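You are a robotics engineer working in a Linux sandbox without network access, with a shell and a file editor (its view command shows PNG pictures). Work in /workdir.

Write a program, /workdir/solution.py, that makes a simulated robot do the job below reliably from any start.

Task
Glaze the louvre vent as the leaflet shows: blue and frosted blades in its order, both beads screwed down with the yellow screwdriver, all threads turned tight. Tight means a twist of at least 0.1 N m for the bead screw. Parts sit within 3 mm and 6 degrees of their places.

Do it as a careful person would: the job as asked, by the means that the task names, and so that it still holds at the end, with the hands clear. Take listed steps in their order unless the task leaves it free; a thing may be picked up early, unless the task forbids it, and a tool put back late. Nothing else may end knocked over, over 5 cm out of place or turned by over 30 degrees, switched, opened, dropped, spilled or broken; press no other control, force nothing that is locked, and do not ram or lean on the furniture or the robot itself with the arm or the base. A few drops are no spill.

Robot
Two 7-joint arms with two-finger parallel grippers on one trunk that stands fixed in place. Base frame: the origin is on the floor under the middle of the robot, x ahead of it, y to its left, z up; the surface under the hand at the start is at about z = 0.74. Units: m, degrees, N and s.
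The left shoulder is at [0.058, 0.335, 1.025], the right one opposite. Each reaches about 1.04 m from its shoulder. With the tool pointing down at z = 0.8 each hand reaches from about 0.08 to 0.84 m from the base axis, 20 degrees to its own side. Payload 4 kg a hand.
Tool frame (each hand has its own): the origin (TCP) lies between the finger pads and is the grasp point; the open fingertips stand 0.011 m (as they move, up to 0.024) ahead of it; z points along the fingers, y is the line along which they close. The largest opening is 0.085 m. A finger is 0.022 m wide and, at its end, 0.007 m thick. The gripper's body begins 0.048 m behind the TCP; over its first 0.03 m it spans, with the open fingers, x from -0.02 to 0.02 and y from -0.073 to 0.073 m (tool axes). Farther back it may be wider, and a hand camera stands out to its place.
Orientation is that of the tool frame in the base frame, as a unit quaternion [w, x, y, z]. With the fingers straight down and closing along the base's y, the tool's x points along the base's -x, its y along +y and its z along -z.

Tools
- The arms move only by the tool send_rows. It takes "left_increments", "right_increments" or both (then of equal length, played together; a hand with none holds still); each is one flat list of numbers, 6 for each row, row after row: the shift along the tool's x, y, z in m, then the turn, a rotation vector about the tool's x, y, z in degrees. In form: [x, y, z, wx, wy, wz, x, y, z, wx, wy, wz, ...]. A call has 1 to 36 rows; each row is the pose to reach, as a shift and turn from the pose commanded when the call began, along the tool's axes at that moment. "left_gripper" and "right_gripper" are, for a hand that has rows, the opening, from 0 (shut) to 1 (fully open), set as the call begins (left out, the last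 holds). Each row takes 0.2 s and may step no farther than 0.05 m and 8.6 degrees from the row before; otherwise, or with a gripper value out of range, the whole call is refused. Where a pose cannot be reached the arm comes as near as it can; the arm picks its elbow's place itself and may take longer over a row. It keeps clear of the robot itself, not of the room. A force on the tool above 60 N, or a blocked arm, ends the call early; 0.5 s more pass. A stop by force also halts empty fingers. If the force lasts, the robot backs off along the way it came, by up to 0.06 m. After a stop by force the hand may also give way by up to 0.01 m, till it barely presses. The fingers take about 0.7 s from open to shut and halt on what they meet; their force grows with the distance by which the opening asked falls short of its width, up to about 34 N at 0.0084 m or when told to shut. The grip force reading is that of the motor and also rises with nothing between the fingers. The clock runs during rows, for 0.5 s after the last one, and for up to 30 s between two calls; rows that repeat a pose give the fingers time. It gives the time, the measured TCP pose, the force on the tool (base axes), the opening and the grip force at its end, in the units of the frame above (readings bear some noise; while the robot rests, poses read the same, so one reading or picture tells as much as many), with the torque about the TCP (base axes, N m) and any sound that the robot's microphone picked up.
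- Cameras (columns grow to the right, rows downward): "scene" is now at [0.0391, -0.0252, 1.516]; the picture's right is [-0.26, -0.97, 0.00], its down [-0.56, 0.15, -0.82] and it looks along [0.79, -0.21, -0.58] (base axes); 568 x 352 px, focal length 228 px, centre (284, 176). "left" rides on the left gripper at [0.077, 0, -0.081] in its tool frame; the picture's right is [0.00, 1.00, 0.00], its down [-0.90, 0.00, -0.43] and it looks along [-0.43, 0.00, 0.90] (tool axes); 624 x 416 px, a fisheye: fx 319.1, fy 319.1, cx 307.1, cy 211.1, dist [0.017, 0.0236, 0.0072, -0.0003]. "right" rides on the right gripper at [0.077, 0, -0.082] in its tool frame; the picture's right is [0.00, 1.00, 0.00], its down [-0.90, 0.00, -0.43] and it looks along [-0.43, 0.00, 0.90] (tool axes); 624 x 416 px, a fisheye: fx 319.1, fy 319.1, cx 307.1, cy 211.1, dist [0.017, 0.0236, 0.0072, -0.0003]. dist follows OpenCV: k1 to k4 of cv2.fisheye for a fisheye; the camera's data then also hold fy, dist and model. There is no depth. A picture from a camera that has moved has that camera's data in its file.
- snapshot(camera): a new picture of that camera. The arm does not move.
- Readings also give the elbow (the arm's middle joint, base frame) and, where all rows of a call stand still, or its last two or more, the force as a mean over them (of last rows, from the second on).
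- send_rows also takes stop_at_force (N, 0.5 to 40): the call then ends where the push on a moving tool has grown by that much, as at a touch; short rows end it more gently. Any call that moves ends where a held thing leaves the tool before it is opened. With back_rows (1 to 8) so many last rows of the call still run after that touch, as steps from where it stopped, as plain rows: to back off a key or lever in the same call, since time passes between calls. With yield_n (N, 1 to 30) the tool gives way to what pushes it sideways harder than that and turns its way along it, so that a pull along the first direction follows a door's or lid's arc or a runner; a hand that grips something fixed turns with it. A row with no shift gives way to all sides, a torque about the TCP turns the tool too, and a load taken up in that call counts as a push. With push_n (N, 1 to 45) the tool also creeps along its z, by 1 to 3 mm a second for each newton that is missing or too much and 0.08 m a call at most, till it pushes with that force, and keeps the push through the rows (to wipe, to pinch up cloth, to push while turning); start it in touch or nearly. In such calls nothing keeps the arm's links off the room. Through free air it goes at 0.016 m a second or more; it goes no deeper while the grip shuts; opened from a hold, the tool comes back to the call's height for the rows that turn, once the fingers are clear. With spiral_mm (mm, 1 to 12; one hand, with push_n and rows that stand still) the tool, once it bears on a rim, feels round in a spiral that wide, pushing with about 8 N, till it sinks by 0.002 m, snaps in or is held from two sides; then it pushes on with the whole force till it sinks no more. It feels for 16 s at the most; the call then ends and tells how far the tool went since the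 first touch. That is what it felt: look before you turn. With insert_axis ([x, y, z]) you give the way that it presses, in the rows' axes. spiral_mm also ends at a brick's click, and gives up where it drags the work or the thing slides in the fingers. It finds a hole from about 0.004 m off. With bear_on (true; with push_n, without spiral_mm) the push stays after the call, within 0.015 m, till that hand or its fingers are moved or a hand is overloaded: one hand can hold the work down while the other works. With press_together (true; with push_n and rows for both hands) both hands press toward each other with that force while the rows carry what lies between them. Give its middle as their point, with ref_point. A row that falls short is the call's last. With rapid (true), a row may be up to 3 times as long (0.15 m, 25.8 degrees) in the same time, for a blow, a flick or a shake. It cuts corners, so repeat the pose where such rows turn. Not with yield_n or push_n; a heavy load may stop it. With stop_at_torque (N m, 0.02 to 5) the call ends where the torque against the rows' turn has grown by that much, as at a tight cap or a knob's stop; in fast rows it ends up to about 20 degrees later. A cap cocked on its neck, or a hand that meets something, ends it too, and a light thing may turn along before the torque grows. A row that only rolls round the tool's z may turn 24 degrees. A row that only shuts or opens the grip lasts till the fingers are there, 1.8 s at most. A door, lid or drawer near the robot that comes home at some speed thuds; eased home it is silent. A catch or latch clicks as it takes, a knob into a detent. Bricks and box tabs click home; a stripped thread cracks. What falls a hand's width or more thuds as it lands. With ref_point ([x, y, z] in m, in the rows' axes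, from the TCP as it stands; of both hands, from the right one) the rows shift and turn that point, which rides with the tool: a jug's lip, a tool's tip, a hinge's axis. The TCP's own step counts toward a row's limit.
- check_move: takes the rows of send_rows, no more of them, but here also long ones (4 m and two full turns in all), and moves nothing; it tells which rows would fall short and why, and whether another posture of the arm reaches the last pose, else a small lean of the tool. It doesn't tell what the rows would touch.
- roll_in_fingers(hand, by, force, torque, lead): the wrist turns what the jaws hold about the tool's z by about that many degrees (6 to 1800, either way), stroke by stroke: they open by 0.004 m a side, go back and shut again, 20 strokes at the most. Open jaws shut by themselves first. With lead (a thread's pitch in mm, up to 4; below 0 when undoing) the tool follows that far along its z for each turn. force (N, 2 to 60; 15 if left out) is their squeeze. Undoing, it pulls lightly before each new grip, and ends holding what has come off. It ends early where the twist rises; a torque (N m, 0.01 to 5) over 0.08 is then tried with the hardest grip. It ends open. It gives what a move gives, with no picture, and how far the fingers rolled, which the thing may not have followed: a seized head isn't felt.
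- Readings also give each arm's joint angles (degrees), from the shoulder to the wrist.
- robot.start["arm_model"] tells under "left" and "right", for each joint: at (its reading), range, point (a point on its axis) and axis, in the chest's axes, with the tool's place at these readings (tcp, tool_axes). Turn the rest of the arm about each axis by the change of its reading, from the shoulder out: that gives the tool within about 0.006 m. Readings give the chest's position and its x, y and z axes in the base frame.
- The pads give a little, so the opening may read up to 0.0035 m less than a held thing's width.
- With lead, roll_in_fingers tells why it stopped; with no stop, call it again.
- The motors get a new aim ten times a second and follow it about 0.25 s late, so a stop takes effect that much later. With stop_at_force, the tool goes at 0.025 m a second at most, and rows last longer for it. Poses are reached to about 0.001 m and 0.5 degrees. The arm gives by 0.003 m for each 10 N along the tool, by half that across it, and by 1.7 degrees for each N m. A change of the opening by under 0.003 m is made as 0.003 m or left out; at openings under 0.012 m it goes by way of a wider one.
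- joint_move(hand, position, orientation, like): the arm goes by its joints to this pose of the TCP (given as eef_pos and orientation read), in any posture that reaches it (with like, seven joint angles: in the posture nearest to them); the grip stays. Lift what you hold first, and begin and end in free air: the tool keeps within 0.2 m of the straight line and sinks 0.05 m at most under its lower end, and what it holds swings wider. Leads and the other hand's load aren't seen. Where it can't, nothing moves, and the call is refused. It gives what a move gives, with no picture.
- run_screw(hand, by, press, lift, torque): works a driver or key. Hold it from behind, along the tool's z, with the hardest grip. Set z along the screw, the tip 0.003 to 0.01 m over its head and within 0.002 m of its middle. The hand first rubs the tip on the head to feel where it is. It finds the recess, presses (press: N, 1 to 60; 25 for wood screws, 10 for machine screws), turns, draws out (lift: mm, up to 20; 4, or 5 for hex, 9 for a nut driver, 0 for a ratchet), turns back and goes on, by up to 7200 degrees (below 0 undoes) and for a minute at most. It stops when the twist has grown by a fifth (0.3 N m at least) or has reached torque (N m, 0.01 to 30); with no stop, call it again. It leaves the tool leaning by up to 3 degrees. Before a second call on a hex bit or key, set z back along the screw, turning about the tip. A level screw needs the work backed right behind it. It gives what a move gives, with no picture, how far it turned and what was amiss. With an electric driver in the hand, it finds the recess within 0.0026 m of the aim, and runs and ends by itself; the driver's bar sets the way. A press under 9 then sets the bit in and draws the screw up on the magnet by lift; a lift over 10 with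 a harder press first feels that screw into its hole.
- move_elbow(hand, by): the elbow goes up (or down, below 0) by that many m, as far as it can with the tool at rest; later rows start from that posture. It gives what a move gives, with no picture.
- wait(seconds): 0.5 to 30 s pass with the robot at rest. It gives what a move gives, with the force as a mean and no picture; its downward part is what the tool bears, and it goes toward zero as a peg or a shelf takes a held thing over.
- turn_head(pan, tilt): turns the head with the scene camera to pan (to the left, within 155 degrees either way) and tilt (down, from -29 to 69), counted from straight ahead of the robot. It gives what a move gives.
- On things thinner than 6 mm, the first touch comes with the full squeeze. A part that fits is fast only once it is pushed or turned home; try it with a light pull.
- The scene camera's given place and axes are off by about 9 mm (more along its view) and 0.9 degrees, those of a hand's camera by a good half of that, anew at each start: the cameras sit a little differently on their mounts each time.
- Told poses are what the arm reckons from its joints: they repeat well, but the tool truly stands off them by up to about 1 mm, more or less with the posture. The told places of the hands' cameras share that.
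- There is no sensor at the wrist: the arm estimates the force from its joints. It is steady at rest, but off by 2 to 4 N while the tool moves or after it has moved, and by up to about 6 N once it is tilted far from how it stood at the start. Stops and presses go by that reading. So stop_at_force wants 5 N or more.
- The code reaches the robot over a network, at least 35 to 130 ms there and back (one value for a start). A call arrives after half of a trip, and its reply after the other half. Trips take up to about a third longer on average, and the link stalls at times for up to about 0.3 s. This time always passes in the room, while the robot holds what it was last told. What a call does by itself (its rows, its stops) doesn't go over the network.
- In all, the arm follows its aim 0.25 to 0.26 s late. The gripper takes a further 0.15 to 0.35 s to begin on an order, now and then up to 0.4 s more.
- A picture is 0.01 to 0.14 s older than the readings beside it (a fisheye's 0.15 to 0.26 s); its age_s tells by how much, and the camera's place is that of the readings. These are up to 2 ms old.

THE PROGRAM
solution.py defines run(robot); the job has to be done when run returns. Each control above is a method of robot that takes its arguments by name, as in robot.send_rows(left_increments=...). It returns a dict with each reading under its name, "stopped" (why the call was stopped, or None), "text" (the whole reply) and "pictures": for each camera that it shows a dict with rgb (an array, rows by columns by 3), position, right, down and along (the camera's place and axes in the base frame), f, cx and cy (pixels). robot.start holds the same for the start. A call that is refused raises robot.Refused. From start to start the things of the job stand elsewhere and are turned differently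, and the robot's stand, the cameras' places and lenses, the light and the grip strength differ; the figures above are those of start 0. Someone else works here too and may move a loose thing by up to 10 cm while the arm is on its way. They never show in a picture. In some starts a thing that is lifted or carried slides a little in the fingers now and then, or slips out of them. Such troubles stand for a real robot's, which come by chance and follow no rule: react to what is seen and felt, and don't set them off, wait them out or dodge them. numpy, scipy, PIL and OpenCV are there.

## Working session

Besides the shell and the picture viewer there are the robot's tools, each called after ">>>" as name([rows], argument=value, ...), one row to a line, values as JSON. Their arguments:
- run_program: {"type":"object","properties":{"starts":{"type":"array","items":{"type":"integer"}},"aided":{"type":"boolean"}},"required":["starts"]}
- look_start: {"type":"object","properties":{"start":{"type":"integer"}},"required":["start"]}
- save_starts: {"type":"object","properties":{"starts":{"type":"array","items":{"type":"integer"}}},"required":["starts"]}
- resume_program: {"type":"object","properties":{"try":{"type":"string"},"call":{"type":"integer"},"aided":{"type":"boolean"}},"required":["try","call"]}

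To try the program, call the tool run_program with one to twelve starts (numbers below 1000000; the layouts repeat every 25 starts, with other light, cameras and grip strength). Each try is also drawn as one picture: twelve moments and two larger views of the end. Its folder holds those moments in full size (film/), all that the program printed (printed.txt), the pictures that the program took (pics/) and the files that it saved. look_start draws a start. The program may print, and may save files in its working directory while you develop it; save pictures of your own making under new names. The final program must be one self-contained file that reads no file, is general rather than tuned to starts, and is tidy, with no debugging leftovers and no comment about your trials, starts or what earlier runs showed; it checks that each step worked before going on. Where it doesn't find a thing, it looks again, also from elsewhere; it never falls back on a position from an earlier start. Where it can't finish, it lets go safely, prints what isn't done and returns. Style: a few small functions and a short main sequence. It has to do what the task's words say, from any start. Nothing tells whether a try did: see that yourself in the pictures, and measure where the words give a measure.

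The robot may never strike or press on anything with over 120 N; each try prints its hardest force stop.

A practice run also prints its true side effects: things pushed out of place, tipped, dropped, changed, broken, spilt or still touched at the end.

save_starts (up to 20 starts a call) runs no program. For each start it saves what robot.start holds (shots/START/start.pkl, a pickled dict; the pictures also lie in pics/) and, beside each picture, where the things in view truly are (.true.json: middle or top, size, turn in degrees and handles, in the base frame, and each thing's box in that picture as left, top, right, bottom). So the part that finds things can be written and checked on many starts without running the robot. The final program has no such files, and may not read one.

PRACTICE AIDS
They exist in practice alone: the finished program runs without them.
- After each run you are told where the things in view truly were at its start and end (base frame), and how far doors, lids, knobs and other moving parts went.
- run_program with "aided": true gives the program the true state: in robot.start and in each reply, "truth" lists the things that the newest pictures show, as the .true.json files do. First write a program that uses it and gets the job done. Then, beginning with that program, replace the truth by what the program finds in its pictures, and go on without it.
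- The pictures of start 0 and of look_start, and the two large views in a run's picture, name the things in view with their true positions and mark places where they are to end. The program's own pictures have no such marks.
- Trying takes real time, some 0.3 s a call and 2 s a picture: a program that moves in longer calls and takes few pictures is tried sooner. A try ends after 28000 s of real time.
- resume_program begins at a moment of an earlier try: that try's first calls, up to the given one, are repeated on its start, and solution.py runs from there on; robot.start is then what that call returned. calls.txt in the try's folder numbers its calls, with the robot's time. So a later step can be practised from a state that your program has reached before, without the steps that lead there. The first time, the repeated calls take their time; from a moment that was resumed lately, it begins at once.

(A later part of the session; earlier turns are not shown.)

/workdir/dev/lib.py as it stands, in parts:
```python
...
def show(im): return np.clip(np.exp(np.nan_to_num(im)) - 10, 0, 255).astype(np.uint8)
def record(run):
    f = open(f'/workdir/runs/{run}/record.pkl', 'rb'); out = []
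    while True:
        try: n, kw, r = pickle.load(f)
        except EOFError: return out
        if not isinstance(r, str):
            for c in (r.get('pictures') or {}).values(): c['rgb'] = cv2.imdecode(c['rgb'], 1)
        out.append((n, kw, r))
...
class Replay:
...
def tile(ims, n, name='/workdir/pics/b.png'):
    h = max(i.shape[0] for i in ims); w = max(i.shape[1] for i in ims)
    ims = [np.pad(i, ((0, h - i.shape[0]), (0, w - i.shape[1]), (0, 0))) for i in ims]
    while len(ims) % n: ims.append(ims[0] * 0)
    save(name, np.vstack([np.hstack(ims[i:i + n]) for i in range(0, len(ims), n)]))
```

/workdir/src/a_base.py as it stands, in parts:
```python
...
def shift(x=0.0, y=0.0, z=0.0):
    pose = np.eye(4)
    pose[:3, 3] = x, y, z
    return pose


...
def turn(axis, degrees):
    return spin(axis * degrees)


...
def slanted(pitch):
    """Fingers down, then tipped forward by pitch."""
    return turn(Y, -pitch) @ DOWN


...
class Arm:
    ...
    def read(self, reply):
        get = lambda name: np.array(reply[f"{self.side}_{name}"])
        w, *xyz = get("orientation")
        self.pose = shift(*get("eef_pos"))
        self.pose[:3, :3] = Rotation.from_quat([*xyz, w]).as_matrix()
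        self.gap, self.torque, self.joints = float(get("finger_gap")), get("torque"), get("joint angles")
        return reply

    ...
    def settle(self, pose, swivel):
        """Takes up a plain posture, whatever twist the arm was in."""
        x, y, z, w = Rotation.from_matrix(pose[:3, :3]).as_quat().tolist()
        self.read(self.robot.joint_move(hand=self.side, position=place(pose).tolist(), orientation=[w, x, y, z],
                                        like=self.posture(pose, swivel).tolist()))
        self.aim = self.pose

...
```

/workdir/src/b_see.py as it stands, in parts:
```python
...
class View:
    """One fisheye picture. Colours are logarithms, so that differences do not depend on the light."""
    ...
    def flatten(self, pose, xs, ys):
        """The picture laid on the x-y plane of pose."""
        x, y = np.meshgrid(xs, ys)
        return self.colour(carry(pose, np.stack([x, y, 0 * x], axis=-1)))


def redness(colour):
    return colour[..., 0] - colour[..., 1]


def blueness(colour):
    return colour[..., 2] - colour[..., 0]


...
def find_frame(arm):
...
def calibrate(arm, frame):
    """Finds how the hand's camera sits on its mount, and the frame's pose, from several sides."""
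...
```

```bash
cd /workdir && cat src/b_see.py && cat src/t_survey.py && cat src/dev_wrap.py && cat dev/lib.py && cat dev/v6.py
```

```text
# ---------------------------------------------------------------- seeing

class View:
    """One fisheye picture. Colours are logarithms, so that differences do not depend on the light."""

    def __init__(self, picture, mount):
        self.told = shift(*picture["position"])
        self.told[:3, :3] = Rotation.from_matrix(
            np.array([picture["right"], picture["down"], picture["along"]]).T).as_matrix()
        self.pose = self.told @ mount
        self.focus = np.array([picture["f"], picture["fy"]])
        self.centre = np.array([picture["cx"], picture["cy"]])
        self.lens = [*picture["dist"][::-1], 1.0]
        self.image = np.log(cv2.GaussianBlur(picture["rgb"].astype(np.float32), (0, 0), 0.6) + 10)

    def project(self, points):
        local = carry(inv(self.pose), points)
        radius = np.hypot(local[..., :1], local[..., 1:2]) + 1e-12
        angle = np.arctan2(radius, local[..., 2:])
        return self.centre + self.focus * local[..., :2] / radius * angle * np.polyval(self.lens, angle ** 2)

    def colour(self, points):
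        """The colours at a two-dimensional array of points; NaN outside the picture."""
        pixels = self.project(points).astype(np.float32)
        return cv2.remap(self.image, pixels, None, cv2.INTER_LINEAR, borderValue=(np.nan,) * 3)

    def flatten(self, pose, xs, ys):
        """The picture laid on the x-y plane of pose."""
        x, y = np.meshgrid(xs, ys)
        return self.colour(carry(pose, np.stack([x, y, 0 * x], axis=-1)))


def redness(colour):
    return colour[..., 0] - colour[..., 1]


def blueness(colour):
    return colour[..., 2] - colour[..., 0]


def yellowness(colour):
    return 2 * colour[..., 1] - colour[..., 0] - colour[..., 2]


def line(start, end, outward, pitch=0.005):
    """Outline samples (point, outward normal, room on the inner side) along a straight edge."""
    count = int(norm(np.subtract(end, start)) / pitch) + 1
    return [[*np.add(start, np.subtract(end, start) * (k + 0.5) / count), *outward, 0.014] for k in range(count)]


def ring(x, y, radius=0.0027):
    angles = np.linspace(0, 2 * np.pi, 12, endpoint=False)
    return [[x + radius * c, y + radius * s, 0, c, s, 0, radius] for c, s in zip(np.cos(angles), np.sin(angles))]


def rectangle(x0, x1, y0, y1):
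    return (line((x0, y0, 0), (x0, y1, 0), -X) + line((x1, y0, 0), (x1, y1, 0), X)
            + line((x0, y0, 0), (x1, y0, 0), -Y, 0.002) + line((x0, y1, 0), (x1, y1, 0), Y, 0.002))


def any_edge(inside, outside):
    return np.tanh(norm(inside - outside, axis=-1) / 0.5)


def red_edge(inside, outside):
    return 0.5 * any_edge(inside, outside) + np.tanh((redness(inside) - redness(outside)) / 0.25)


def fit(view, pose, outline, spans, contrast=any_edge, coarse=0.002, fine=0.00015):
    """Slides an outline along x, y and z and turns it about z, by up to spans, till the picture shows
    the most contrast across it. Returns the pose and that contrast."""
    outline, spans = np.array(outline), np.array(spans, float)
    points, normals, room = outline[:, :3], outline[:, 3:6], outline[:, 6:]
    pixel = norm(carry(pose, points.mean(axis=0)) - place(view.pose)) / view.focus[0]
    scale = np.array([1, 1, 2, np.degrees(1 / norm(points, axis=1).max())])
    step = coarse
    while True:
        counts = np.ceil(spans / scale / step)
        *shifts, turns = [np.linspace(-s, s, 2 * int(n) + 1) for s, n in zip(spans, counts)]
        offsets = np.array(list(itertools.product(*shifts))) @ pose[:3, :3].T
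        width = max(step, 1.2 * pixel)
        sides = points - normals * np.minimum(width, room), points + normals * width
        scores = np.array([np.nan_to_num(contrast(*[view.colour(carry(pose @ turn(Z, t), side) + offsets[:, None])
                                                    for side in sides])).mean(axis=1) for t in turns])
        which, where = np.unravel_index(np.argmax(scores), scores.shape)
        pose = shift(*offsets[where]) @ pose @ turn(Z, turns[which])
        if step <= fine:
            return pose, scores.max()
        spans, step = np.minimum(spans, scale * step * 0.99), step / 3


STILES = rectangle(-0.096, -0.068, -0.15, 0.15) + rectangle(0.068, 0.096, -0.15, 0.15)
FRAME = STILES + 2 * (ring(-STILE, 0) + ring(STILE, 0))


def frame_marks():
    """The frame's screw holes and stile ends, each with its outline about it."""
    for x in (-STILE, STILE):
        yield (x, 0, 0), ring(0, 0)
        for end in (-1, 1):
            sides = [line((s * 0.014, 0, 0), (s * 0.014, -end * 0.02, 0), s * X, 0.002) for s in (-1, 1)]
            yield (x, end * 0.15, 0), sides[0] + sides[1] + line((-0.013, 0, 0), (0.013, 0, 0), end * Y, 0.0015)


def find_frame(arm):
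    for y, lean in ((-0.15, 22), (0.0, 25), (-0.35, 15)):
        below = shift(0.72, y, 0.74 - TABLE_TOP)
        view = arm.look_from(below @ gaze(0.38, lean=lean), grip=OPEN)
        frame, _ = fit(view, below, STILES[::3], (0.2, 0.35, 0, 20), red_edge, coarse=0.011, fine=0.004)
        frame, score = fit(view, frame, FRAME, (0.008, 0.008, 0.016, 2), red_edge)
        note("frame", score, place(frame), heading(frame))
        if score > 0.3:
            return frame
    raise Trouble("the frame is nowhere in sight")


def calibrate(arm, frame):
    """Finds how the hand's camera sits on its mount, and the frame's pose, from several sides."""
    sights = ((0.27, 0, 15, 15), (0.25, -20, 50, 12), (0.25, 55, 10, 25), (0.23, 45, -15, 30), (0.27, 5, 10, 48))
    views = [arm.look_from(frame @ gaze(distance, -arm.sign * yaw, -arm.sign * roll, lean), grip=OPEN)
             for distance, yaw, roll, lean in sights]
    unpack = lambda v: (shift(*v[:3] / 1000) @ spin(v[3:6]), frame @ shift(*v[6:9] / 1000) @ turn(Z, v[9]))
    doubt = np.array([6, 6, 6, 0.7, 0.7, 0.7, 20, 20, 20, 2])

    def errors(values):
        mount, pose = unpack(values)
        for view in views:
            view.pose = view.told @ mount
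        misses = [view.project(carry(pose, mark)) - pixel for view, mark, pixel in seen]
        return np.r_[np.ravel(misses) / 0.7, values / doubt, (pose[2, 3] + TABLE_TOP - 0.74) / 0.002]

    values = np.zeros(10)
    for span in (0.012, 0.003):
        seen = []
        for view in views:
            pose, _ = fit(view, unpack(values)[1], FRAME, (span, span, span, 1), red_edge)
            for mark, outline in frame_marks():
                spot, score = fit(view, pose @ shift(*mark), outline, (0.003, 0.003, 0, 0), coarse=0.001)
                if score > 0.3:
                    seen.append((view, mark, view.project(place(spot))))
        values = least_squares(errors, values, loss="cauchy").x
        miss = np.median(np.abs(errors(values)[:-11]))
    note("calibrate", arm.side, len(seen), miss, values, place(unpack(values)[1]), heading(unpack(values)[1]))
    if len(seen) < 12 or miss > 2:
        raise Trouble(f"the {arm.side} camera does not see the frame clearly")
    arm.mount, frame = unpack(values)
    return frame


def panel_order(image):
    """Which blades are blue, left to right, in the leaflet's view from above; None if it is not there."""
    image = cv2.blur(np.nan_to_num(image), (3, 3))
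    ink = image - cv2.morphologyEx(image, cv2.MORPH_CLOSE, np.ones((61, 61)))
    blue, brown = blueness(ink) > 0.35, blueness(ink) < -0.1
    mask = cv2.morphologyEx(np.uint8((ink[..., 0] < -0.6) & (blue | brown)), cv2.MORPH_OPEN, np.ones((5, 5)))
    mask = cv2.morphologyEx(mask, cv2.MORPH_CLOSE, np.ones((11, 5)))
    for contour in cv2.findContours(mask, cv2.RETR_LIST, cv2.CHAIN_APPROX_SIMPLE)[0]:
        hull = cv2.convexHull(contour)[:, 0]
        corners = np.float32([hull[np.argmax(hull @ way)] for way in ((-1, -1), (1, -1), (1, 1), (-1, 1))])
        if not 3000 < cv2.contourArea(corners) < 50000:
            continue
        warp = cv2.getPerspectiveTransform(corners, np.float32([(0, 0), (100, 0), (100, 50), (0, 50)]))
        panel = cv2.warpPerspective(np.float32(np.dstack([blue, brown])), warp, (100, 50))
        stripes = np.array([panel[14:36, x - 3:x + 4].mean(axis=(0, 1)) for x in (13, 28, 43, 57, 72, 87)])
        order = stripes[:, 0] > 0.5
        rails = min(panel[2:5, 10:90, 1].mean(), panel[45:48, 10:90, 1].mean())
        if rails > 0.7 and np.abs(stripes[:, 0] - order).max() < 0.25 and order.sum() == 3:
            return order.tolist()


def read_leaflet(arm, frame):
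    for y, yaw in ((-0.25, 0), (-0.15, -25), (-0.15, 20), (-0.3, -20), (0.0, 30)):
        sheet = frame @ shift(-0.03, y, 0) @ turn(Z, yaw) @ shift(0.36, 0, 0.02)
        view = arm.look_from(sheet @ gaze(0.40, lean=55, dip=10), grip=OPEN)
        upright = sheet @ turn(Y, 15) @ turn(Z, -90) @ turn(X, -90)
        order = panel_order(view.flatten(upright, np.arange(-0.45, 0.45, 0.001), np.arange(-0.2, 0.3, 0.001)))
        note("leaflet", order)
        if order:
            return order
    raise Trouble("the leaflet cannot be read")


def run(robot):
    left, right = Arm(robot, "left"), Arm(robot, "right")
    left.settle(shift(0.56, 0.2, 1.04) @ slanted(30), -35); note(left.joints)
    right.settle(shift(0.56, -0.22, 1.06) @ slanted(35), 30); note(right.joints)
    frame = find_frame(right)
    frame = calibrate(right, frame)
    read_leaflet(right, frame)
    right.look_from(frame @ shift(-0.06, -0.31, BOARD_TOP) @ gaze(0.3, lean=5))
    right.look_from(frame @ shift(-0.15, -0.33, BOARD_TOP) @ gaze(0.2, lean=0))
    right.go(frame @ shift(-0.15, -0.3, 0.2) @ slanted(30))
    calibrate(left, frame)
    left.look_from(frame @ shift(-0.025, 0.3, 0) @ gaze(0.25, lean=0))
    note(left.joints, right.joints)


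# ---- development wrapper
import pickle, os, glob, time as _time
np.set_printoptions(precision=4, suppress=True, linewidth=220)
_LOG = open('notes.txt', 'w')
_STATE = {'t': 0}
def note(*a):
    print(f"[{_STATE['t']:.0f}|{_STATE.get('n', 0)}]", *[round(float(x), 4) if isinstance(x, (float, np.floating)) else x for x in a], file=_LOG, flush=True)
class Recorder:
    """Records replies; with REPLAY = (folder, calls) it first replays that many of an earlier try."""
    def __init__(s, robot):
        s._r, s.Refused, s.n, s.old, s.out = robot, robot.Refused, 0, [], open('record.pkl', 'wb')
        if REPLAY:
            f = open(f'/workdir/runs/{REPLAY[0]}/record.pkl', 'rb')
            s.old = [pickle.load(f) for _ in range(REPLAY[1] + 1)]
        s.start = s._keep('start', {}, s._unpack(s.old[0][2]) if s.old else robot.start)
    def _unpack(s, r):
        if isinstance(r, str): return r
        return {**r, 'pictures': {k: {**c, 'rgb': cv2.imdecode(c['rgb'], 1)} for k, c in (r.get('pictures') or {}).items()}}
    def _keep(s, name, kw, r):
        small = r if isinstance(r, str) else {**r, 'pictures': {k: {**c, 'rgb': cv2.imencode('.png', c['rgb'])[1]} for k, c in (r.get('pictures') or {}).items()}}
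        pickle.dump((name, kw, small), s.out); s.out.flush()
        if isinstance(r, str):
            note('REFUSED', name, r[:200]); raise s.Refused(r)
        _STATE['t'] = r.get('time', _STATE['t']); _STATE['n'] = s.n
        odd = [(k, str(r[k])[:160]) for k in r if not any(w in k for w in ('_', 'joint', 'chest', 'head pan', 'time', 'text', 'pictures', 'taken', 'truth', 'stopped'))]
        if odd: note('EXTRA', odd)
        if r.get('stopped'): note('STOP', r['stopped'][:110])
        return r
    def __getattr__(s, name):
        def call(**kw):
            s.n += 1
            if s.n < len(s.old):
                assert s.old[s.n][0] == name, (s.n, s.old[s.n][0], name)
                return s._keep(name, s.old[s.n][1], s._unpack(s.old[s.n][2]))
            try: r = getattr(s._r, name)(**kw)
            except s.Refused as e: r = str(e)
            return s._keep(name, kw, r)
        return call
_run = run
def run(robot):
    t = _time.time(); note('wall', _time.strftime('%H:%M:%S'))
    try: _run(Recorder(robot))
    finally: note('end', 'wall', _time.strftime('%H:%M:%S'), 'cpu', _time.process_time())
import sys, pickle, json, time; sys.path.insert(0,'/workdir/dev')
from geo import truth, board, start, save
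import glob, os
for f in sorted(glob.glob('/workdir/src/[a-e]_*.py')): exec(compile(open(f).read(), f, 'exec'))
np.set_printoptions(precision=4, suppress=True, linewidth=220)
def note(*a): print(*[round(float(x), 4) if isinstance(x, (float, np.floating)) else x for x in a])
def show(im): return np.clip(np.exp(np.nan_to_num(im)) - 10, 0, 255).astype(np.uint8)
def record(run):
    f = open(f'/workdir/runs/{run}/record.pkl', 'rb'); out = []
    while True:
        try: n, kw, r = pickle.load(f)
        except EOFError: return out
        if not isinstance(r, str):
            for c in (r.get('pictures') or {}).values(): c['rgb'] = cv2.imdecode(c['rgb'], 1)
        out.append((n, kw, r))
class Done(BaseException): pass
class Replay:
    Refused = RuntimeError
    def __init__(s, run): s.rec = record(run); s.n = 0; s.start = s.rec[0][2]
    def __getattr__(s, name):
        def call(**kw):
            s.n += 1
            if s.n >= len(s.rec) or s.rec[s.n][0] != name: raise Done((s.n, name))
            if isinstance(s.rec[s.n][2], str): raise RuntimeError(s.rec[s.n][2])
            return s.rec[s.n][2]
        return call
def tile(ims, n, name='/workdir/pics/b.png'):
    h = max(i.shape[0] for i in ims); w = max(i.shape[1] for i in ims)
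    ims = [np.pad(i, ((0, h - i.shape[0]), (0, w - i.shape[1]), (0, 0))) for i in ims]
    while len(ims) % n: ims.append(ims[0] * 0)
    save(name, np.vstack([np.hstack(ims[i:i + n]) for i in range(0, len(ims), n)]))
exec(open('/workdir/dev/lib.py').read())
out={}
for s in (1,4,6,11,13,22):
    rec=record(f'017_start{s}'); r=Replay(f'017_start{s}'); note=lambda *a:None
    left, right = Arm(r, "left"), Arm(r, "right"); left.settle(shift(0.56, 0.2, 1.04) @ slanted(30), -35); right.settle(shift(0.56, -0.22, 1.06) @ slanted(35), 30)
    frame=calibrate(right,find_frame(right))
    pics=[x[2]['pictures']['right'] for x in rec[15:] if x[0]=='snapshot' and 'right' in x[2]['pictures']]
    if s not in (11,13): out[s]=(frame,[View(p,right.mount) for p in pics[-2:]]); pics=pics[:-2]
    res=[]
    for p,(y,yaw) in zip(pics,((-0.25, 0), (-0.15, -25), (-0.15, 20), (-0.3, -20), (0.0, 30))):
        sheet = frame @ shift(-0.03, y, 0) @ turn(Z, yaw) @ shift(0.36, 0, 0.02); upright = sheet @ turn(Y, 15) @ turn(Z, -90) @ turn(X, -90)
        o=panel_order(View(p,right.mount).flatten(upright, np.arange(-0.45, 0.45, 0.001), np.arange(-0.2, 0.3, 0.001))); res.append(o and ''.join('fb'[k] for k in o))
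    print(s,res)
pickle.dump({s:(f,[(v.__dict__) for v in vs]) for s,(f,vs) in out.items()},open('dev/board.pkl','wb'))
ims=[]
for s,k,z in ((6,0,0.008),(4,1,0.012)):
    f,vs=out[s]; xs=np.arange(-0.25,0.17,0.0005); ys=np.arange(-0.46,-0.05,0.0005)
    im=show(vs[k].flatten(f@shift(z=BOARD_TOP+z),xs,ys)+0.2)
    for x in range(-240,170,20): cv2.line(im,(int((x+250)*2),0),(int((x+250)*2),8),(255,0,0)); cv2.putText(im,str(x),(int((x+250)*2)-14,20),0,0.35,(0,0,255))
    for y in range(-460,-50,20): cv2.line(im,(0,(y+460)*2),(8,(y+460)*2),(255,0,0)); cv2.putText(im,str(y),(10,(y+460)*2+4),0,0.35,(0,0,255))
    ims.append(im)
tile(ims,2)
```

```bash
cd /workdir && cat dev/e3.py dev/e4.py dev/e5.py dev/e6.py dev/tipv.py dev/fk.py dev/geo.py
```

```text
def run(robot):
    L, R = Arm(robot, 'left', robot.start), Arm(robot, 'right', robot.start)
    B = np.array([0.695, -0.05, 0.755]); F = B + [0.025, 0, 0]
    T = rot(Y, -20) @ DOWN
    u = rot(X, 40) @ -Z
    L.jm(B + [-0.1, 0.25, 0.25], T, -10); L.log('home')
    R.jm(F + [-0.1, -0.15, 0.25], T, 30); R.log('home')
    for slot, k in enumerate([1, 0, 3, 2, 5, 4]):
        lg = slot in (0, 5)
        top = B + [0, 0.21 + 0.036 * k, 0.07]
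        L.jm(top + [0, 0, 0.12], T, -10)
        L.go(top + [0, 0, 0.07], T, grip=0.02, hold=1)
        L.snap(f'over{slot}')
        L.go(top + [0, 0, -0.002], T, step=0.02); L.grip(0); lg and L.log('gripped')
        L.go(top + [0, 0, 0.13], T, step=0.02)
        if slot < 2: L.snap(f'lifted{slot}')
        H = np.array([B[0] - 0.05, B[1] + 0.08, 0.96])
        L.jm(H + [0, 0.033, 0], rot(X, -90) @ T, -10); lg and L.log('offer')
        R.go(H + [0, -0.09, 0], rot(X, 90) @ T, grip=0.03, hold=1); lg and R.log('before')
        if slot < 2: R.snap(f'before{slot}')
        R.go(H + [0, -0.033, 0], step=0.02); R.grip(0); R.log('taken')
        L.grip(0.03); L.go(H + [0, 0.11, 0])
        seat = F + [0, 0.1 - 0.04 * slot, 0.0355] - u * 0.033
        R.go(seat - u * 0.085, rot(X, 40) @ T); lg and R.log('pre')
        L.go(seat + [-0.035, 0.09, 0.17], grip=0.085, hold=1); lg and L.log('watch')
        L.snap(f'watch{slot}'); R.snap(f'own{slot}')
        R.go(seat + u * 0.003, step=0.005, stop_at_force=8); R.log('in'); print('   short by', (seat - R.p) @ u)
        R.grip(0.014); R.go(seat - u * 0.07, step=0.02)
        if slot in (0, 5): L.snap(f'done{slot}')
        L.go(H + [0, 0.11, 0.03])
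    R.go(F + [-0.05, 0, 0.2], T, grip=0.085, hold=1); R.snap('end')
def up(a):
    a.take(a.robot.move_elbow(hand=a.side, by=0.3)); a.sync()
def run(robot):
    L, R = Arm(robot, 'left', robot.start), Arm(robot, 'right', robot.start)
    B = np.array([0.695, -0.05, 0.755]); F = B + [0.025, 0, 0]
    T = rot(Y, -25) @ DOWN
    L.jm(B + [-0.1, 0.28, 0.25], T, -35); L.log('home')
    R.jm(F + [-0.1, -0.22, 0.25], T, 30); R.log('home')
    for side, by, th in ((1, -0.215, 20), (-1, -0.275, 0)):
        c = B + [0, by, 0.008]
        g = c + [-0.0625, 0, 0.0264 + 0.0012]
        R.go(g + [0, 0, 0.05], T, grip=0.045, hold=1); R.snap(f'bead{side}')
        R.go(g, step=0.02); R.grip(0); R.log('gripped')
        off = T.T @ (c - g)
        R.go(g + [0, 0, 0.11], step=0.02)
        Rp = rot(Y, -th) @ rot(Z, 90) @ T
        tgt = F + [side * 0.082, 0, 0.064 + 0.014 * np.sin(np.radians(th))]
        R.go(tgt + [0, 0, 0.06] - Rp @ off, Rp)
        R.go(tgt + [0, 0, 0.014] - Rp @ off, step=0.02, hold=1); R.snap(f'hover{side}'); R.log('hover')
        R.go(tgt + [0, 0, -0.002] - Rp @ off, step=0.003, stop_at_force=6); R.log('down'); print('  above by', (R.p + R.R @ off - tgt) * 1000)
        R.grip(0.04); R.go(R.p - Rp[:, 2] * 0.04, step=0.02, hold=1); R.snap(f'laid{side}')
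        R.go(R.p + [0, 0, 0.05])
    A = rot(Y, -40) @ DOWN
    corner = np.array([-0.011, 0, 0.0245])
    for side, head in ((1, [0.579, -0.15, 0.773]), (-1, [0.524, -0.329, 0.758])):
        head = np.array(head); g = head - [0, 0, 0.009] - A @ corner
        R.go(g + [0, 0, 0.14], A, grip=0.025)
        R.go(g + [0, 0, 0.025], hold=1); R.snap(f'screw{side}'); R.log('over')
        R.go(g, step=0.01); R.grip(0); R.log('gripped')
        R.go(g + [0, 0, 0.13], step=0.03)
        hole = F + [side * 0.082, 0, 0.074]
        Rp = rot(Z, 20) @ A
        tip = A.T @ (head - [0, 0, 0.018] - g)
        R.go(hole + [0, 0, 0.03] - Rp @ tip, Rp)
        R.go(hole + [0, 0, 0.003] - Rp @ tip, step=0.01, hold=1); R.log('hover'); R.snap(f'shover{side}')
        W = rot(X, -75) @ rot(Y, -25) @ DOWN
        L.go(hole + [-0.035, 0.09, 0.07], W, hold=1); L.log('watch'); L.snap(f'swatch{side}')
        R.go(hole + [0, 0, -0.008] - Rp @ tip, step=0.002, stop_at_force=5); R.log('down'); print('  depth', (R.p + R.R @ tip - hole) * 1000)
        R.grip(0.02); R.go(R.p + [0, 0, 0.03], step=0.02, hold=1); R.snap(f'sin{side}'); L.snap(f'sinl{side}')
        L.go(B + [-0.05, 0.25, 0.2])
        R.go(R.p + [0, 0, 0.04])
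    R.go([0.62, -0.41, 0.95], DOWN, grip=0.055); up(R)
    for a in (-90, -180): R.go(R=rot(Z, -a) @ DOWN); R.log('yaw')
    P = rot(Z, 180) @ DOWN
    g = np.array([0.685, -0.41, 0.77 + 0.011])
    R.go(g + [0, 0, 0.08], P, hold=1); R.snap('driver')
    R.go(g, step=0.02); R.grip(0); R.log('gripped')
    R.go(g + [0, 0, 0.1], step=0.03); R.go([0.62, -0.33, 1.02])
    for a in (90, 0): R.go(R=rot(Z, a) @ DOWN); R.log('yaw')
    up(R); R.log('up')
    R.go([0.70, -0.33, 1.03], rot(Y, -90) @ DOWN); R.log('level')
    tip = P.T @ (np.array([0.842, -0.41, 0.77]) - g); print('tip', tip)
    hole = F + [0.082, 0, 0.074]
    Rp = rot(Z, 21) @ rot(Y, -90) @ DOWN
    R.go(hole + [0, 0, 0.04] - Rp @ tip, Rp); up(R)
    R.go(hole + [0, 0, 0.014] - Rp @ tip, Rp, step=0.01, hold=1); R.log('hover')
    L.go(hole + [-0.035, 0.07, 0.05], W, hold=1); L.snap('dwatch'); L.log('watch')
LEVEL = rot(Y, -90) @ DOWN
class Bit:
    """x = tip in the tool frame, top of the screw, extra offset at the stroke's end"""
    def __init__(s, tip, head, az):
        s.x = np.r_[tip, head, 0, 0, 0]; s.az = az
        s.P = np.diag(np.array([4, 8, 8, 3, 3, 2, 1, 1, 1]) ** 2 * 1e-6)
    def update(s, arm, d, value, sigma, late):
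        H = np.r_[d @ arm.R, -d, d * late]
        K = s.P @ H / (H @ s.P @ H + sigma ** 2)
        inn = value - d @ arm.p - H @ s.x
        s.x += K * inn; s.P -= np.outer(K, H @ s.P)
        return inn
    def pose(s, a, h, press=0):
        e = s.x[:3] - [0, 0, 0.011]; e = LEVEL @ e / np.linalg.norm(e); w = np.cross(e, -Z)
        R = rot(Z, s.az + a) @ Rot.from_rotvec(w).as_matrix() @ LEVEL
        give = rot(Z, s.az + a) @ X * 0.17 + rot(Z, s.az) @ X * 0.13 + Z
        return s.x[3:6] - s.x[6:] * (48 - a) / 96 + h * Z - press * give - R @ s.x[:3], R
    def arc(s, a0, a, h, press=0, st=8.2):
        return [s.pose(b, h, press) for b in np.linspace(a0, a, int(abs(a - a0) / st) + 2)[1:]]
def run(robot):
    robot.start = robot.wait(seconds=0.5)
    L, R = Arm(robot, 'left', S0), Arm(robot, 'right', S0)
    B = np.array([0.695, -0.05, 0.755]); F = B + [0.025, 0, 0]
    hole = F + [0.082, 0, 0.074]
    bit = Bit([-0.157, -0.0013, 0.0238], hole + [0.0015, -0.002, 0.007], 21)
    W = rot(X, -70) @ rot(Y, -25) @ DOWN
    def look(name, late=0):
        c = L.snap(name); n, H, T = side_view(c, hole + [-0.005, 0, 0])
        v = hole - np.array(c['position']); d = np.cross(Z, n); up = Z + d * -v[2] / np.hypot(*v[:2])
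        i = bit.update(R, n, T[0] - H[0], 0.0004, late), bit.update(R, up, T[1] - H[1], 0.001, late)
        return f'[{name} H{H[1] * 1e3:.1f} d{(T[0] - H[0]) * 1e3:.1f},{(T[1] - H[1]) * 1e3:.1f} inn{i[0] * 1e3:.1f},{i[1] * 1e3:.1f}]', H[1]
    def note():
        t = (R.p + R.R @ bit.x[:3] - bit.x[3:6]) * 1000
        return f"({t[0]:.1f},{t[1]:.1f},{t[2]:.1f} F{R.f[2]:.0f} Tz{R.t[2]:.2f} ez{R.err()[1][2]:.2f})"
    R.send([bit.pose(48, 0.006)] * 2); print(look('y30')[0])
    L.go(hole + [-0.045, 0.075, 0.065], W, grip=0.03, hold=1); print(look('y0')[0])
    R.send(bit.arc(48, -48, 0.005) + [bit.pose(-48, 0.005)]); print(look('A', 1)[0])
    R.send(bit.arc(-48, 48, 0.005) + [bit.pose(48, 0.005)]); s, H0 = look('B'); print(s, bit.x * 1000)
    for k in range(20):
        out = f"{k} t{R.r['time']:.0f} "
        R.send([bit.pose(48, 0.002), bit.pose(48, -0.003), bit.pose(48, -0.003, 0.006)]); out += note()
        R.send(bit.arc(48, -48, -0.003, 0.006) + [bit.pose(-48, -0.003, 0.006)]); out += note()
        bit.P += np.diag(np.array([0.5, 1.5, 1.5, 0.15, 0.15, 0.3, 0.1, 0.1, 0.1]) ** 2 * 1e-6)
        R.send([bit.pose(-48, -0.003)] + [bit.pose(-48, 0.004)] * 2); out += look(f'A{k}', 1)[0]
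        R.send(bit.arc(-48, 48, 0.004) + [bit.pose(48, 0.004)]); s, H = look(f'B{k}')
        print(out + s, np.round(bit.x[:6] * 1000, 1), flush=True)
        if H0 - H > 0.0036: break
LEVEL = rot(Y, -90) @ DOWN
class Bit:
    """x = tip in the tool frame, top of the screw, extra offset at the stroke's end"""
    def __init__(s, tip, head, az):
        s.x = np.r_[tip, head, 0, 0, 0]; s.az = az
        s.P = np.diag(np.array([4, 8, 8, 3, 3, 2, 1, 1, 1]) ** 2 * 1e-6)
    def update(s, arm, d, value, sigma, late):
        H = np.r_[d @ arm.R, -d, d * late]
        K = s.P @ H / (H @ s.P @ H + sigma ** 2)
        inn = value - d @ arm.p - H @ s.x
        s.x += K * inn; s.P -= np.outer(K, H @ s.P)
        return inn
    def pose(s, a, h, press=0):
        e = s.x[:3] - [0, 0, 0.011]; e = LEVEL @ e / np.linalg.norm(e); w = np.cross(e, -Z)
        R = rot(Z, s.az + a) @ Rot.from_rotvec(w).as_matrix() @ LEVEL
        give = rot(Z, s.az + a) @ X * 0.17 + rot(Z, s.az) @ X * 0.13 + Z
        return s.x[3:6] - s.x[6:] * (48 - a) / 96 + h * Z - press * give - R @ s.x[:3], R
    def arc(s, a0, a, h, press=0, st=8.2):
        return [s.pose(b, h, press) for b in np.linspace(a0, a, int(abs(a - a0) / st) + 2)[1:]]
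def run(robot):
    robot.start = robot.wait(seconds=0.5)
    L, R = Arm(robot, 'left', S0), Arm(robot, 'right', S0)
    B = np.array([0.695, -0.05, 0.755]); F = B + [0.025, 0, 0]
    hole = F + [0.082, 0, 0.074]
    bit = Bit([-0.1491, -0.0101, 0.0214], [0.8017, -0.0504, 0.8333], 21); bit.P *= 0.03
    W = rot(X, -70) @ rot(Y, -25) @ DOWN
    def look(name, late=0):
        c = L.snap(name); n, H, T = side_view(c, hole + [-0.005, 0, 0])
        v = hole - np.array(c['position']); d = np.cross(Z, n); up = Z + d * -v[2] / np.hypot(*v[:2])
        i = bit.update(R, n, T[0] - H[0], 0.0004, late), bit.update(R, up, T[1] - H[1], 0.001, late)
        return f'[{name} H{H[1] * 1e3:.1f} d{(T[0] - H[0]) * 1e3:.1f},{(T[1] - H[1]) * 1e3:.1f} inn{i[0] * 1e3:.1f},{i[1] * 1e3:.1f}]', H[1]
    def note():
        t = (R.p + R.R @ bit.x[:3] - bit.x[3:6]) * 1000
        return f"({t[0]:.1f},{t[1]:.1f},{t[2]:.1f} F{R.f[2]:.0f} Tz{R.t[2]:.2f} ez{R.err()[1][2]:.2f})"
    def tr(r):
        t = [t for t in r.get('truth', []) if 'bead screw' in t['name'] and t['centre'][0] > 0.75] if isinstance(r.get('truth'), list) else r.get('truth')
        return t
    print(robot.snapshot(camera='left').keys(), tr(robot.wait(seconds=0.5)))
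    for k in range(7):
        pr = 0.006 if k < 5 else 0.012
        R.send([bit.pose(48, 0.002), bit.pose(48, -0.003), bit.pose(48, -0.003, pr)]); print(k, note())
        for a in (48, 24, 0, -24):
            r = R.send(bit.arc(a, a - 24, -0.003, pr)); t = tr(robot.snapshot(camera='left'))
            print('   ', note(), [(x['centre'][2], [x[k] for k in x if 'turn' in k or 'yaw' in k]) for x in t], [(k, r[k]) for k in r if 'sound' in k or 'hear' in k])
        bit.P += np.diag(np.array([1, 1.5, 1.5, 0.15, 0.15, 0.2, 0.1, 0.1, 0.1]) ** 2 * 1e-6)
        R.send([bit.pose(-48, -0.003)] + [bit.pose(-48, 0.004)] * 2); look(f'A{k}', 1)[0]
        R.send(bit.arc(-48, 48, 0.004) + [bit.pose(48, 0.004)]); s, H = look(f'B{k}')
def project(c, P):
    v = (np.asarray(P, float) - c['position']) @ np.array([c['right'], c['down'], c['along']]).T
    r = np.hypot(v[..., 0], v[..., 1]) + 1e-12
    t = np.arctan2(r, v[..., 2]); k = c['dist']; t2 = t * t
    d = t * (1 + t2 * (k[0] + t2 * (k[1] + t2 * (k[2] + t2 * k[3])))) / r
    return np.stack([c['cx'] + c['f'] * d * v[..., 0], c['cy'] + c['fy'] * d * v[..., 1]], -1)
def peak(score):
    j, i = np.unravel_index(np.argmax(score[1:-1, 1:-1]), (score.shape[0] - 2, score.shape[1] - 2))
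    return i + 1, j + 1, score[j + 1, i + 1]
def contrast(im, inside, outside):
    k = inside / inside.sum() - outside / outside.sum()
    return cv2.filter2D(im, -1, k.astype(np.float32), borderType=cv2.BORDER_REPLICATE)
def side_view(c, hole, dbg=None):
    """head and tip on the upright plane through the hole: (across, height) in m."""
    look = hole - np.array(c['position']); slope = -look[2] / np.hypot(*look[:2])
    n = np.cross(look, Z); n /= np.linalg.norm(n)
    u, v = np.arange(-0.025, 0.025, 0.0002), np.arange(-0.012, 0.045, 0.0002)
    uv = project(c, hole + u[None, :, None] * n + v[:, None, None] * Z).astype(np.float32)
    im = np.log(cv2.remap(c['rgb'].astype(np.float32), uv[..., 0], uv[..., 1], cv2.INTER_LINEAR) + 8)
    yellow = im[..., 1] * 2 - im[..., 0] - im[..., 2]
    odd = np.clip((yellow - np.median(yellow[v < 0.008][:, np.abs(u) < 0.014])) / 0.6, 0, 1)
    a, b = np.meshgrid(*[np.arange(-0.016, 0.0161, 0.0002)] * 2)
    def head(r):
        w = slope * np.sqrt(np.clip(r * r - a * a, 0, 1)); grow = r - 0.0052
        return (np.abs(a) < r) & (b < w + grow * 0.5 - 0.0008) & (b > -0.004 - w - grow * 0.5)
    s = contrast(odd.astype(np.float32), head(0.0052), head(0.0075) & ~head(0.0052) & (np.abs(a) > 0.003))
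    s[(v < -0.002) | (v > 0.016)] = -9
    i, j, q = peak(s); H = (u[i], v[j], q)
    def tip(g):
        return (np.abs(a) < g + np.clip(0.0008 + b * 0.5, -1, 0.0026)) & (b > -g) & (b < 0.0125 + g)
    s = contrast(-im[..., 0], tip(0), tip(0.0018) & ~tip(0))
    s[v < H[1] - 0.001] = -9
    i, j, q = peak(s); T = (u[i], v[j], q)
    if dbg is not None:
        o = np.clip(np.exp(im) ** 0.7 * 5, 0, 255).astype(np.uint8)
        for P in (H, T): cv2.circle(o, (int((P[0] - u[0]) / 0.0002), int((P[1] - v[0]) / 0.0002)), 2, (255, 0, 0), -1)
        dbg.append(np.hstack([o[::-1, 50:-50], np.repeat((odd[::-1, 50:-50] * 255).astype(np.uint8)[..., None], 3, 2)]))
    return n, np.array(H), np.array(T)
from geo import *
from scipy.spatial.transform import Rotation as Rot
class FK:
    def __init__(s, start, side):
        m = start['arm_model'][side]
        c = np.array(start['chest position'])
        s.at = np.radians(m['at']); s.lim = np.radians(m['range'])
        s.pt = np.array(m['point']) + c
        s.ax = np.array(m['axis']); s.ax /= np.linalg.norm(s.ax, axis=1)[:, None]
        s.tcp = m['tcp'] + c
        s.R = Rot.from_matrix(np.array(m['tool_axes']).T).as_matrix()
    def fk(s, q):
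        R, t, pts, axs = np.eye(3), np.zeros(3), [], []
        steps = Rot.from_rotvec(s.ax * (q - s.at)[:, None]).as_matrix()
        for p, a, S in zip(s.pt, s.ax, steps):
            pts.append(R @ p + t); axs.append(R @ a)
            t = t + R @ (p - S @ p); R = R @ S
        return R @ s.tcp + t, R @ s.R, np.array(pts), np.array(axs)
    def follow(s,q,p1,R1,w=np.ones(7),n=25):
        q=np.radians(q); p0,R0,_,_=s.fk(q); v=Rot.from_matrix(R1@R0.T).as_rotvec()
        for k in list(range(1,n+1))+[n,n]:
            p=p0+(p1-p0)*k/n; R=Rot.from_rotvec(v*k/n).as_matrix()@R0
            tp,tR,pts,axs=s.fk(q)
            e=np.r_[p-tp,0.3*Rot.from_matrix(R@tR.T).as_rotvec()]
            J=np.vstack([np.cross(axs,tp-pts).T,0.3*axs.T])
            q=q+(J/w).T@np.linalg.solve((J/w)@J.T+1e-5*np.eye(6),e)
        return np.degrees(q)
import numpy as np, cv2, pickle, json
def project(c, P):
    P = np.asarray(P, float)
    v = (P - c['position']) @ np.array([c['right'], c['down'], c['along']]).T
    if 'dist' not in c:
        return v[..., :2] / v[..., 2:] * c['f'] + [c['cx'], c['cy']]
    r = np.hypot(v[..., 0], v[..., 1]) + 1e-12
    t = np.arctan2(r, v[..., 2]); k = c['dist']; t2 = t * t
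    d = t * (1 + t2 * (k[0] + t2 * (k[1] + t2 * (k[2] + t2 * k[3])))) / r
    return np.stack([c['cx'] + c['f'] * d * v[..., 0], c['cy'] + c['fy'] * d * v[..., 1]], -1)
def ray(c, uv):
    uv = np.asarray(uv, float)
    x = (uv[..., 0] - c['cx']) / c['f']; y = (uv[..., 1] - c['cy']) / c.get('fy', c['f'])
    if 'dist' in c:
        d = np.hypot(x, y) + 1e-12; t = d.copy(); k = c['dist']
        for _ in range(12):
            t2 = t * t; t = d / (1 + t2 * (k[0] + t2 * (k[1] + t2 * (k[2] + t2 * k[3]))))
        v = np.stack([x / d * np.sin(t), y / d * np.sin(t), np.cos(t)], -1)
    else:
        v = np.stack([x, y, np.ones_like(x)], -1); v /= np.linalg.norm(v, axis=-1, keepdims=True)
    return v @ np.array([c['right'], c['down'], c['along']])
def hit(c, uv, z, ax=2):
    d = ray(c, uv); p = np.asarray(c['position'])
    return p + d * ((z - p[ax]) / d[..., ax])[..., None]
def plane(c, o, a, b, na, nb, res):
    """picture of the plane o + i*res*a + j*res*b"""
    i, j = np.meshgrid(np.arange(na), np.arange(nb))
    P = np.asarray(o) + i[..., None] * res * np.asarray(a) + j[..., None] * res * np.asarray(b)
    uv = project(c, P).astype(np.float32)
    return cv2.remap(c['rgb'], uv[..., 0], uv[..., 1], cv2.INTER_CUBIC)
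def truth(s):
    T = {}
    for c in ['scene', 'left', 'right']:
        for t in json.load(open(f'/workdir/shots/{s}/pics/000_{c}.true.json'))['things']:
            T[(t['name'], tuple(t['centre']))] = t
    return list(T.values())
def board(s):
    b = sorted(t['centre'] for t in truth(s) if t['name'] == 'glazing bead')
    return b[0][0], round(b[0][1] + 0.275, 3)
def start(s): return pickle.load(open(f'/workdir/shots/{s}/start.pkl', 'rb'))
def save(n, im): cv2.imwrite(n, np.ascontiguousarray(im[:, :, ::-1]))
```

View /workdir/start0/pics/000_scene.png

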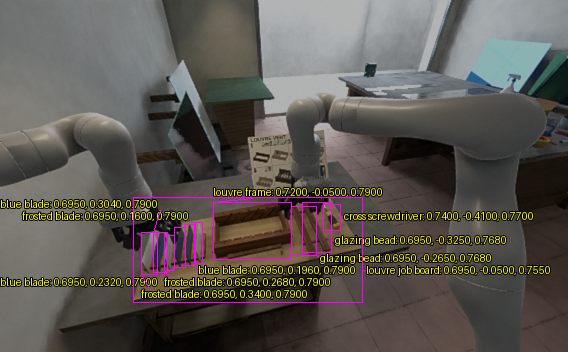

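```bash
cd /workdir && cat > dev/v7.py <<'EOF'
exec(open('/workdir/dev/lib.py').read())
out=[]
for s in (1,4,6,11,13,22):
    rec=record(f'017_start{s}'); r=Replay(f'017_start{s}'); note=lambda *a:None
    left, right = Arm(r, "left"), Arm(r, "right"); left.settle(shift(0.56, 0.2, 1.04) @ slanted(30), -35); right.settle(shift(0.56, -0.22, 1.06) @ slanted(35), 30)
    frame=calibrate(right,find_frame(right))
    pics=[x[2]['pictures']['right'] for x in rec[15:] if x[0]=='snapshot' and 'right' in x[2]['pictures']]
    if s not in (11,13): pics=pics[:-2]
    for p,(y,yaw) in zip(pics,((-0.25, 0), (-0.15, -25), (-0.15, 20), (-0.3, -20), (0.0, 30))):
        sheet = frame @ shift(-0.03, y, 0) @ turn(Z, yaw) @ shift(0.36, 0, 0.02); upright = sheet @ turn(Y, 15) @ turn(Z, -90) @ turn(X, -90)
        out.append((s,View(p,right.mount).flatten(upright, np.arange(-0.45, 0.45, 0.001), np.arange(-0.2, 0.3, 0.001))))
pickle.dump(out,open('dev/leaf.pkl','wb'))
print([s for s,_ in out])
tile([cv2.resize(show(i),None,fx=0.5,fy=0.5) for s,i in out],4)
EOF
python dev/v7.py
```

```text
[1, 1, 4, 4, 4, 4, 6, 11, 11, 11, 11, 11, 13, 13, 13, 13, 13, 22, 22]
```

View /workdir/pics/b.png

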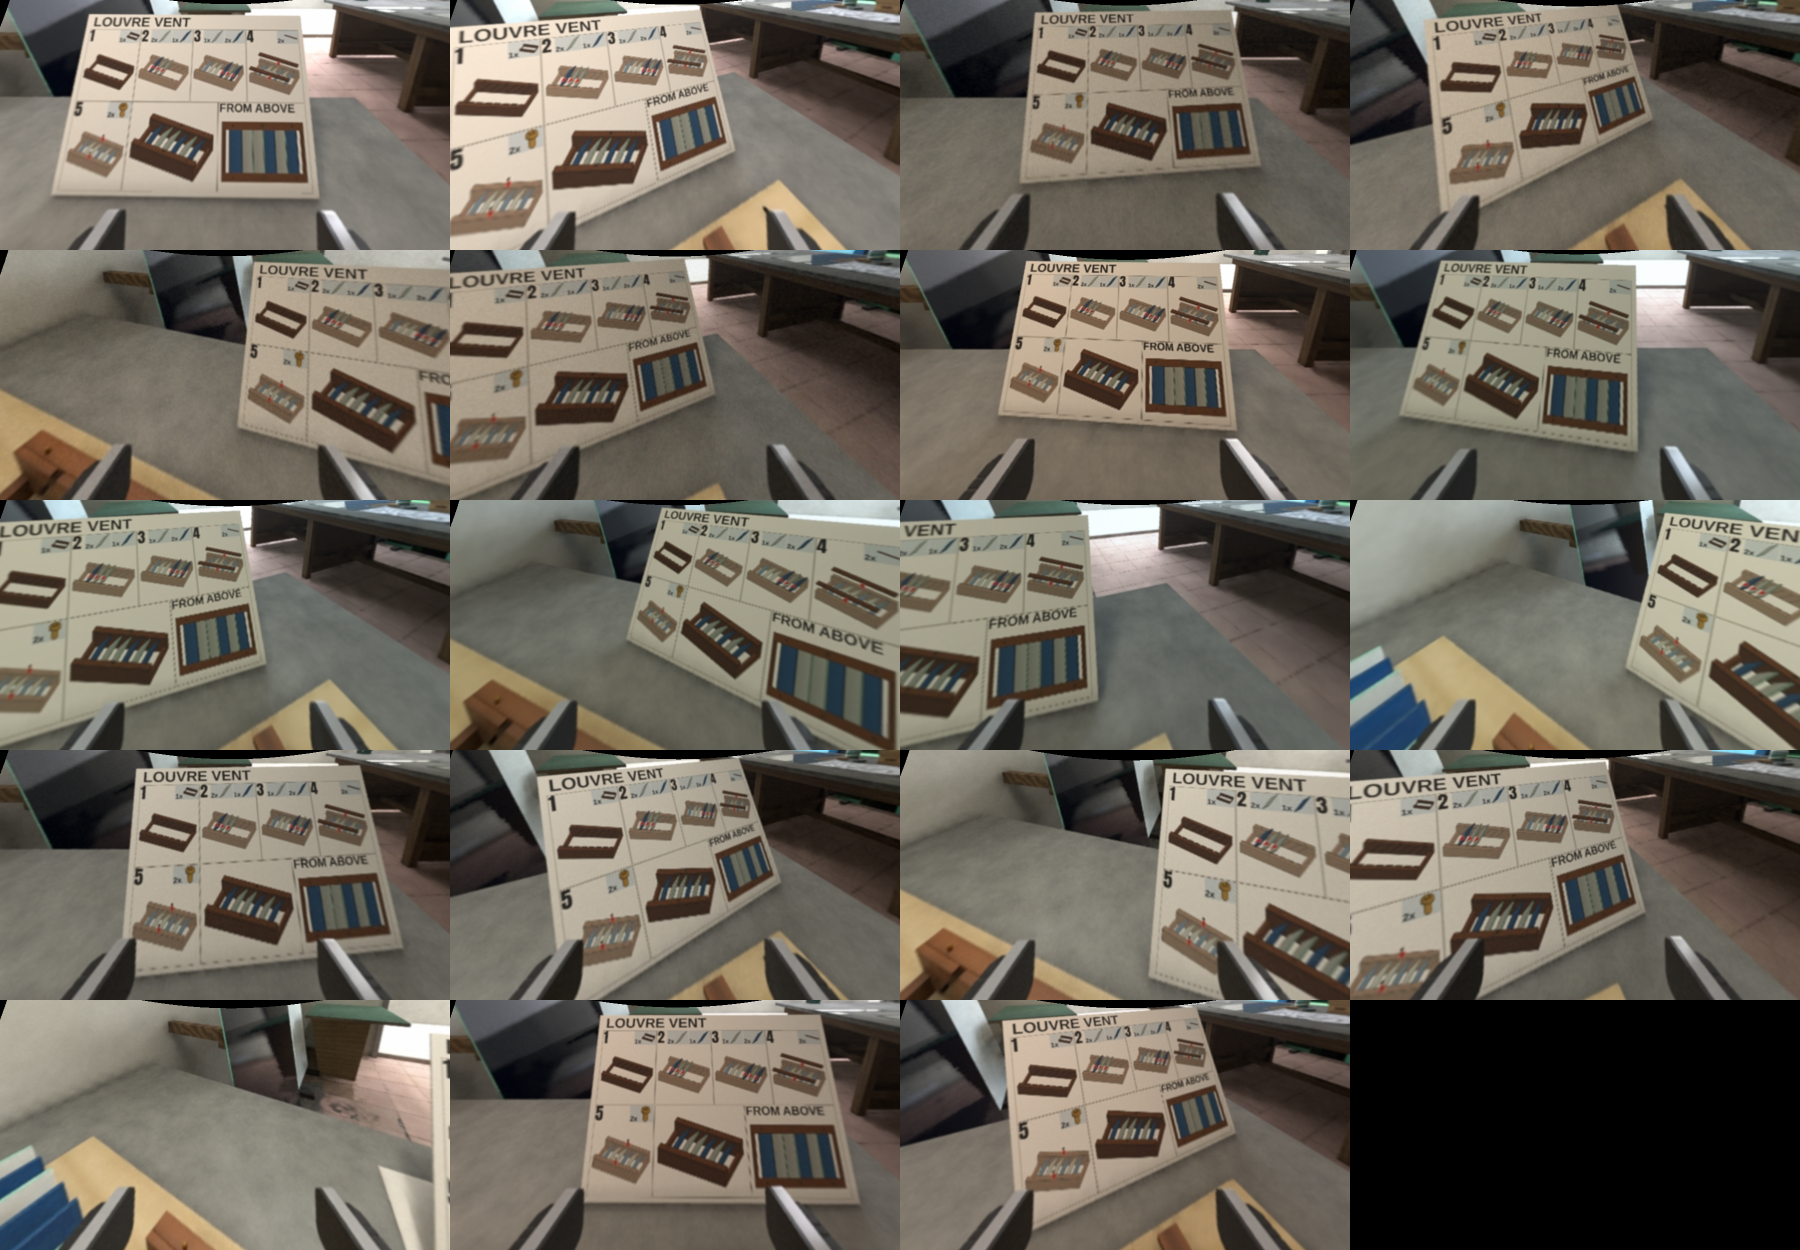

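```bash
cd /workdir && cat > dev/v8.py <<'EOF'
exec(open('/workdir/dev/lib.py').read())
L=pickle.load(open('dev/leaf.pkl','rb')); ims=[]
for s,image in L:
    image = cv2.blur(np.nan_to_num(image), (3, 3))
    ink = image - cv2.morphologyEx(image, cv2.MORPH_CLOSE, np.ones((131, 131)))
    blue, brown = blueness(ink) > 0.35, redness(ink) > 0.15
    m=np.uint8(np.dstack([brown,ink[...,1]<-0.6,blue]))*255
    ims.append(cv2.resize(m,None,fx=0.5,fy=0.5,interpolation=cv2.INTER_AREA))
tile(ims[:12],4)
image=L[2][1]; ink = image - cv2.morphologyEx(np.nan_to_num(image), cv2.MORPH_CLOSE, np.ones((131, 131)))
print(ink[200:330:6,620]); print(ink[265,540:710:6])
EOF
python dev/v8.py
```

```text
[[-0.0353 -0.033  -0.0437]
 [-0.04   -0.0588 -0.044 ]
 [-0.7396 -1.0536 -1.2761]
 [-0.7606 -1.0694 -1.2876]
 [-1.0727 -0.9951 -0.8535]
 [-1.1637 -0.8755 -0.6897]
 [-0.9459 -0.7061 -0.5922]
 [-0.8716 -0.6403 -0.6044]
 [-0.6787 -0.5642 -0.5082]
 [-0.5966 -0.4951 -0.4724]
 [-0.5158 -0.4274 -0.447 ]
 [-0.4534 -0.399  -0.3992]
 [-0.4386 -0.395  -0.4127]
 [-0.3877 -0.3519 -0.3652]
 [-0.3719 -0.34   -0.3541]
 [-0.3652 -0.319  -0.3392]
 [-0.4768 -0.5138 -0.56  ]
 [-0.7893 -1.1368 -1.3821]
 [-0.7894 -1.1132 -1.407 ]
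 [-0.2408 -0.2981 -0.3313]
 [-0.0179 -0.0203 -0.0343]
 [-0.0464 -0.065  -0.0622]]
[[-0.0541 -0.0657 -0.0802]
 [-0.0672 -0.0743 -0.0767]
 [-0.8909 -1.1109 -1.3252]
 [-0.0019 -0.013  -0.0103]
 [-1.3726 -1.0518 -0.7725]
 [-1.3267 -0.9427 -0.6333]
 [-1.3248 -0.9221 -0.5754]
 [-1.2856 -0.9574 -0.6852]
 [-0.4914 -0.4275 -0.4591]
 [-0.4431 -0.4222 -0.4295]
 [-0.3953 -0.3482 -0.3667]
 [-0.5071 -0.4359 -0.4934]
 [-0.4382 -0.4243 -0.4373]
 [-0.386  -0.3447 -0.3741]
 [-0.9948 -0.7506 -0.6481]
 [-1.3707 -0.948  -0.6639]
 [-1.3524 -0.9511 -0.6247]
 [-0.9965 -0.8153 -0.7181]
 [-0.44   -0.4111 -0.4372]
 [-0.3939 -0.3595 -0.3918]
 [-0.5805 -0.4924 -0.4831]
 [-1.3495 -0.9677 -0.6946]
 [-1.2428 -0.8986 -0.5938]
 [-1.1096 -0.9026 -0.6783]
 [-0.1395 -0.1605 -0.1445]
 [-0.8109 -1.0268 -1.1995]
 [-0.0618 -0.0804 -0.0944]
 [-0.0516 -0.0502 -0.0694]
 [-0.0969 -0.0004 -0.0248]]
```

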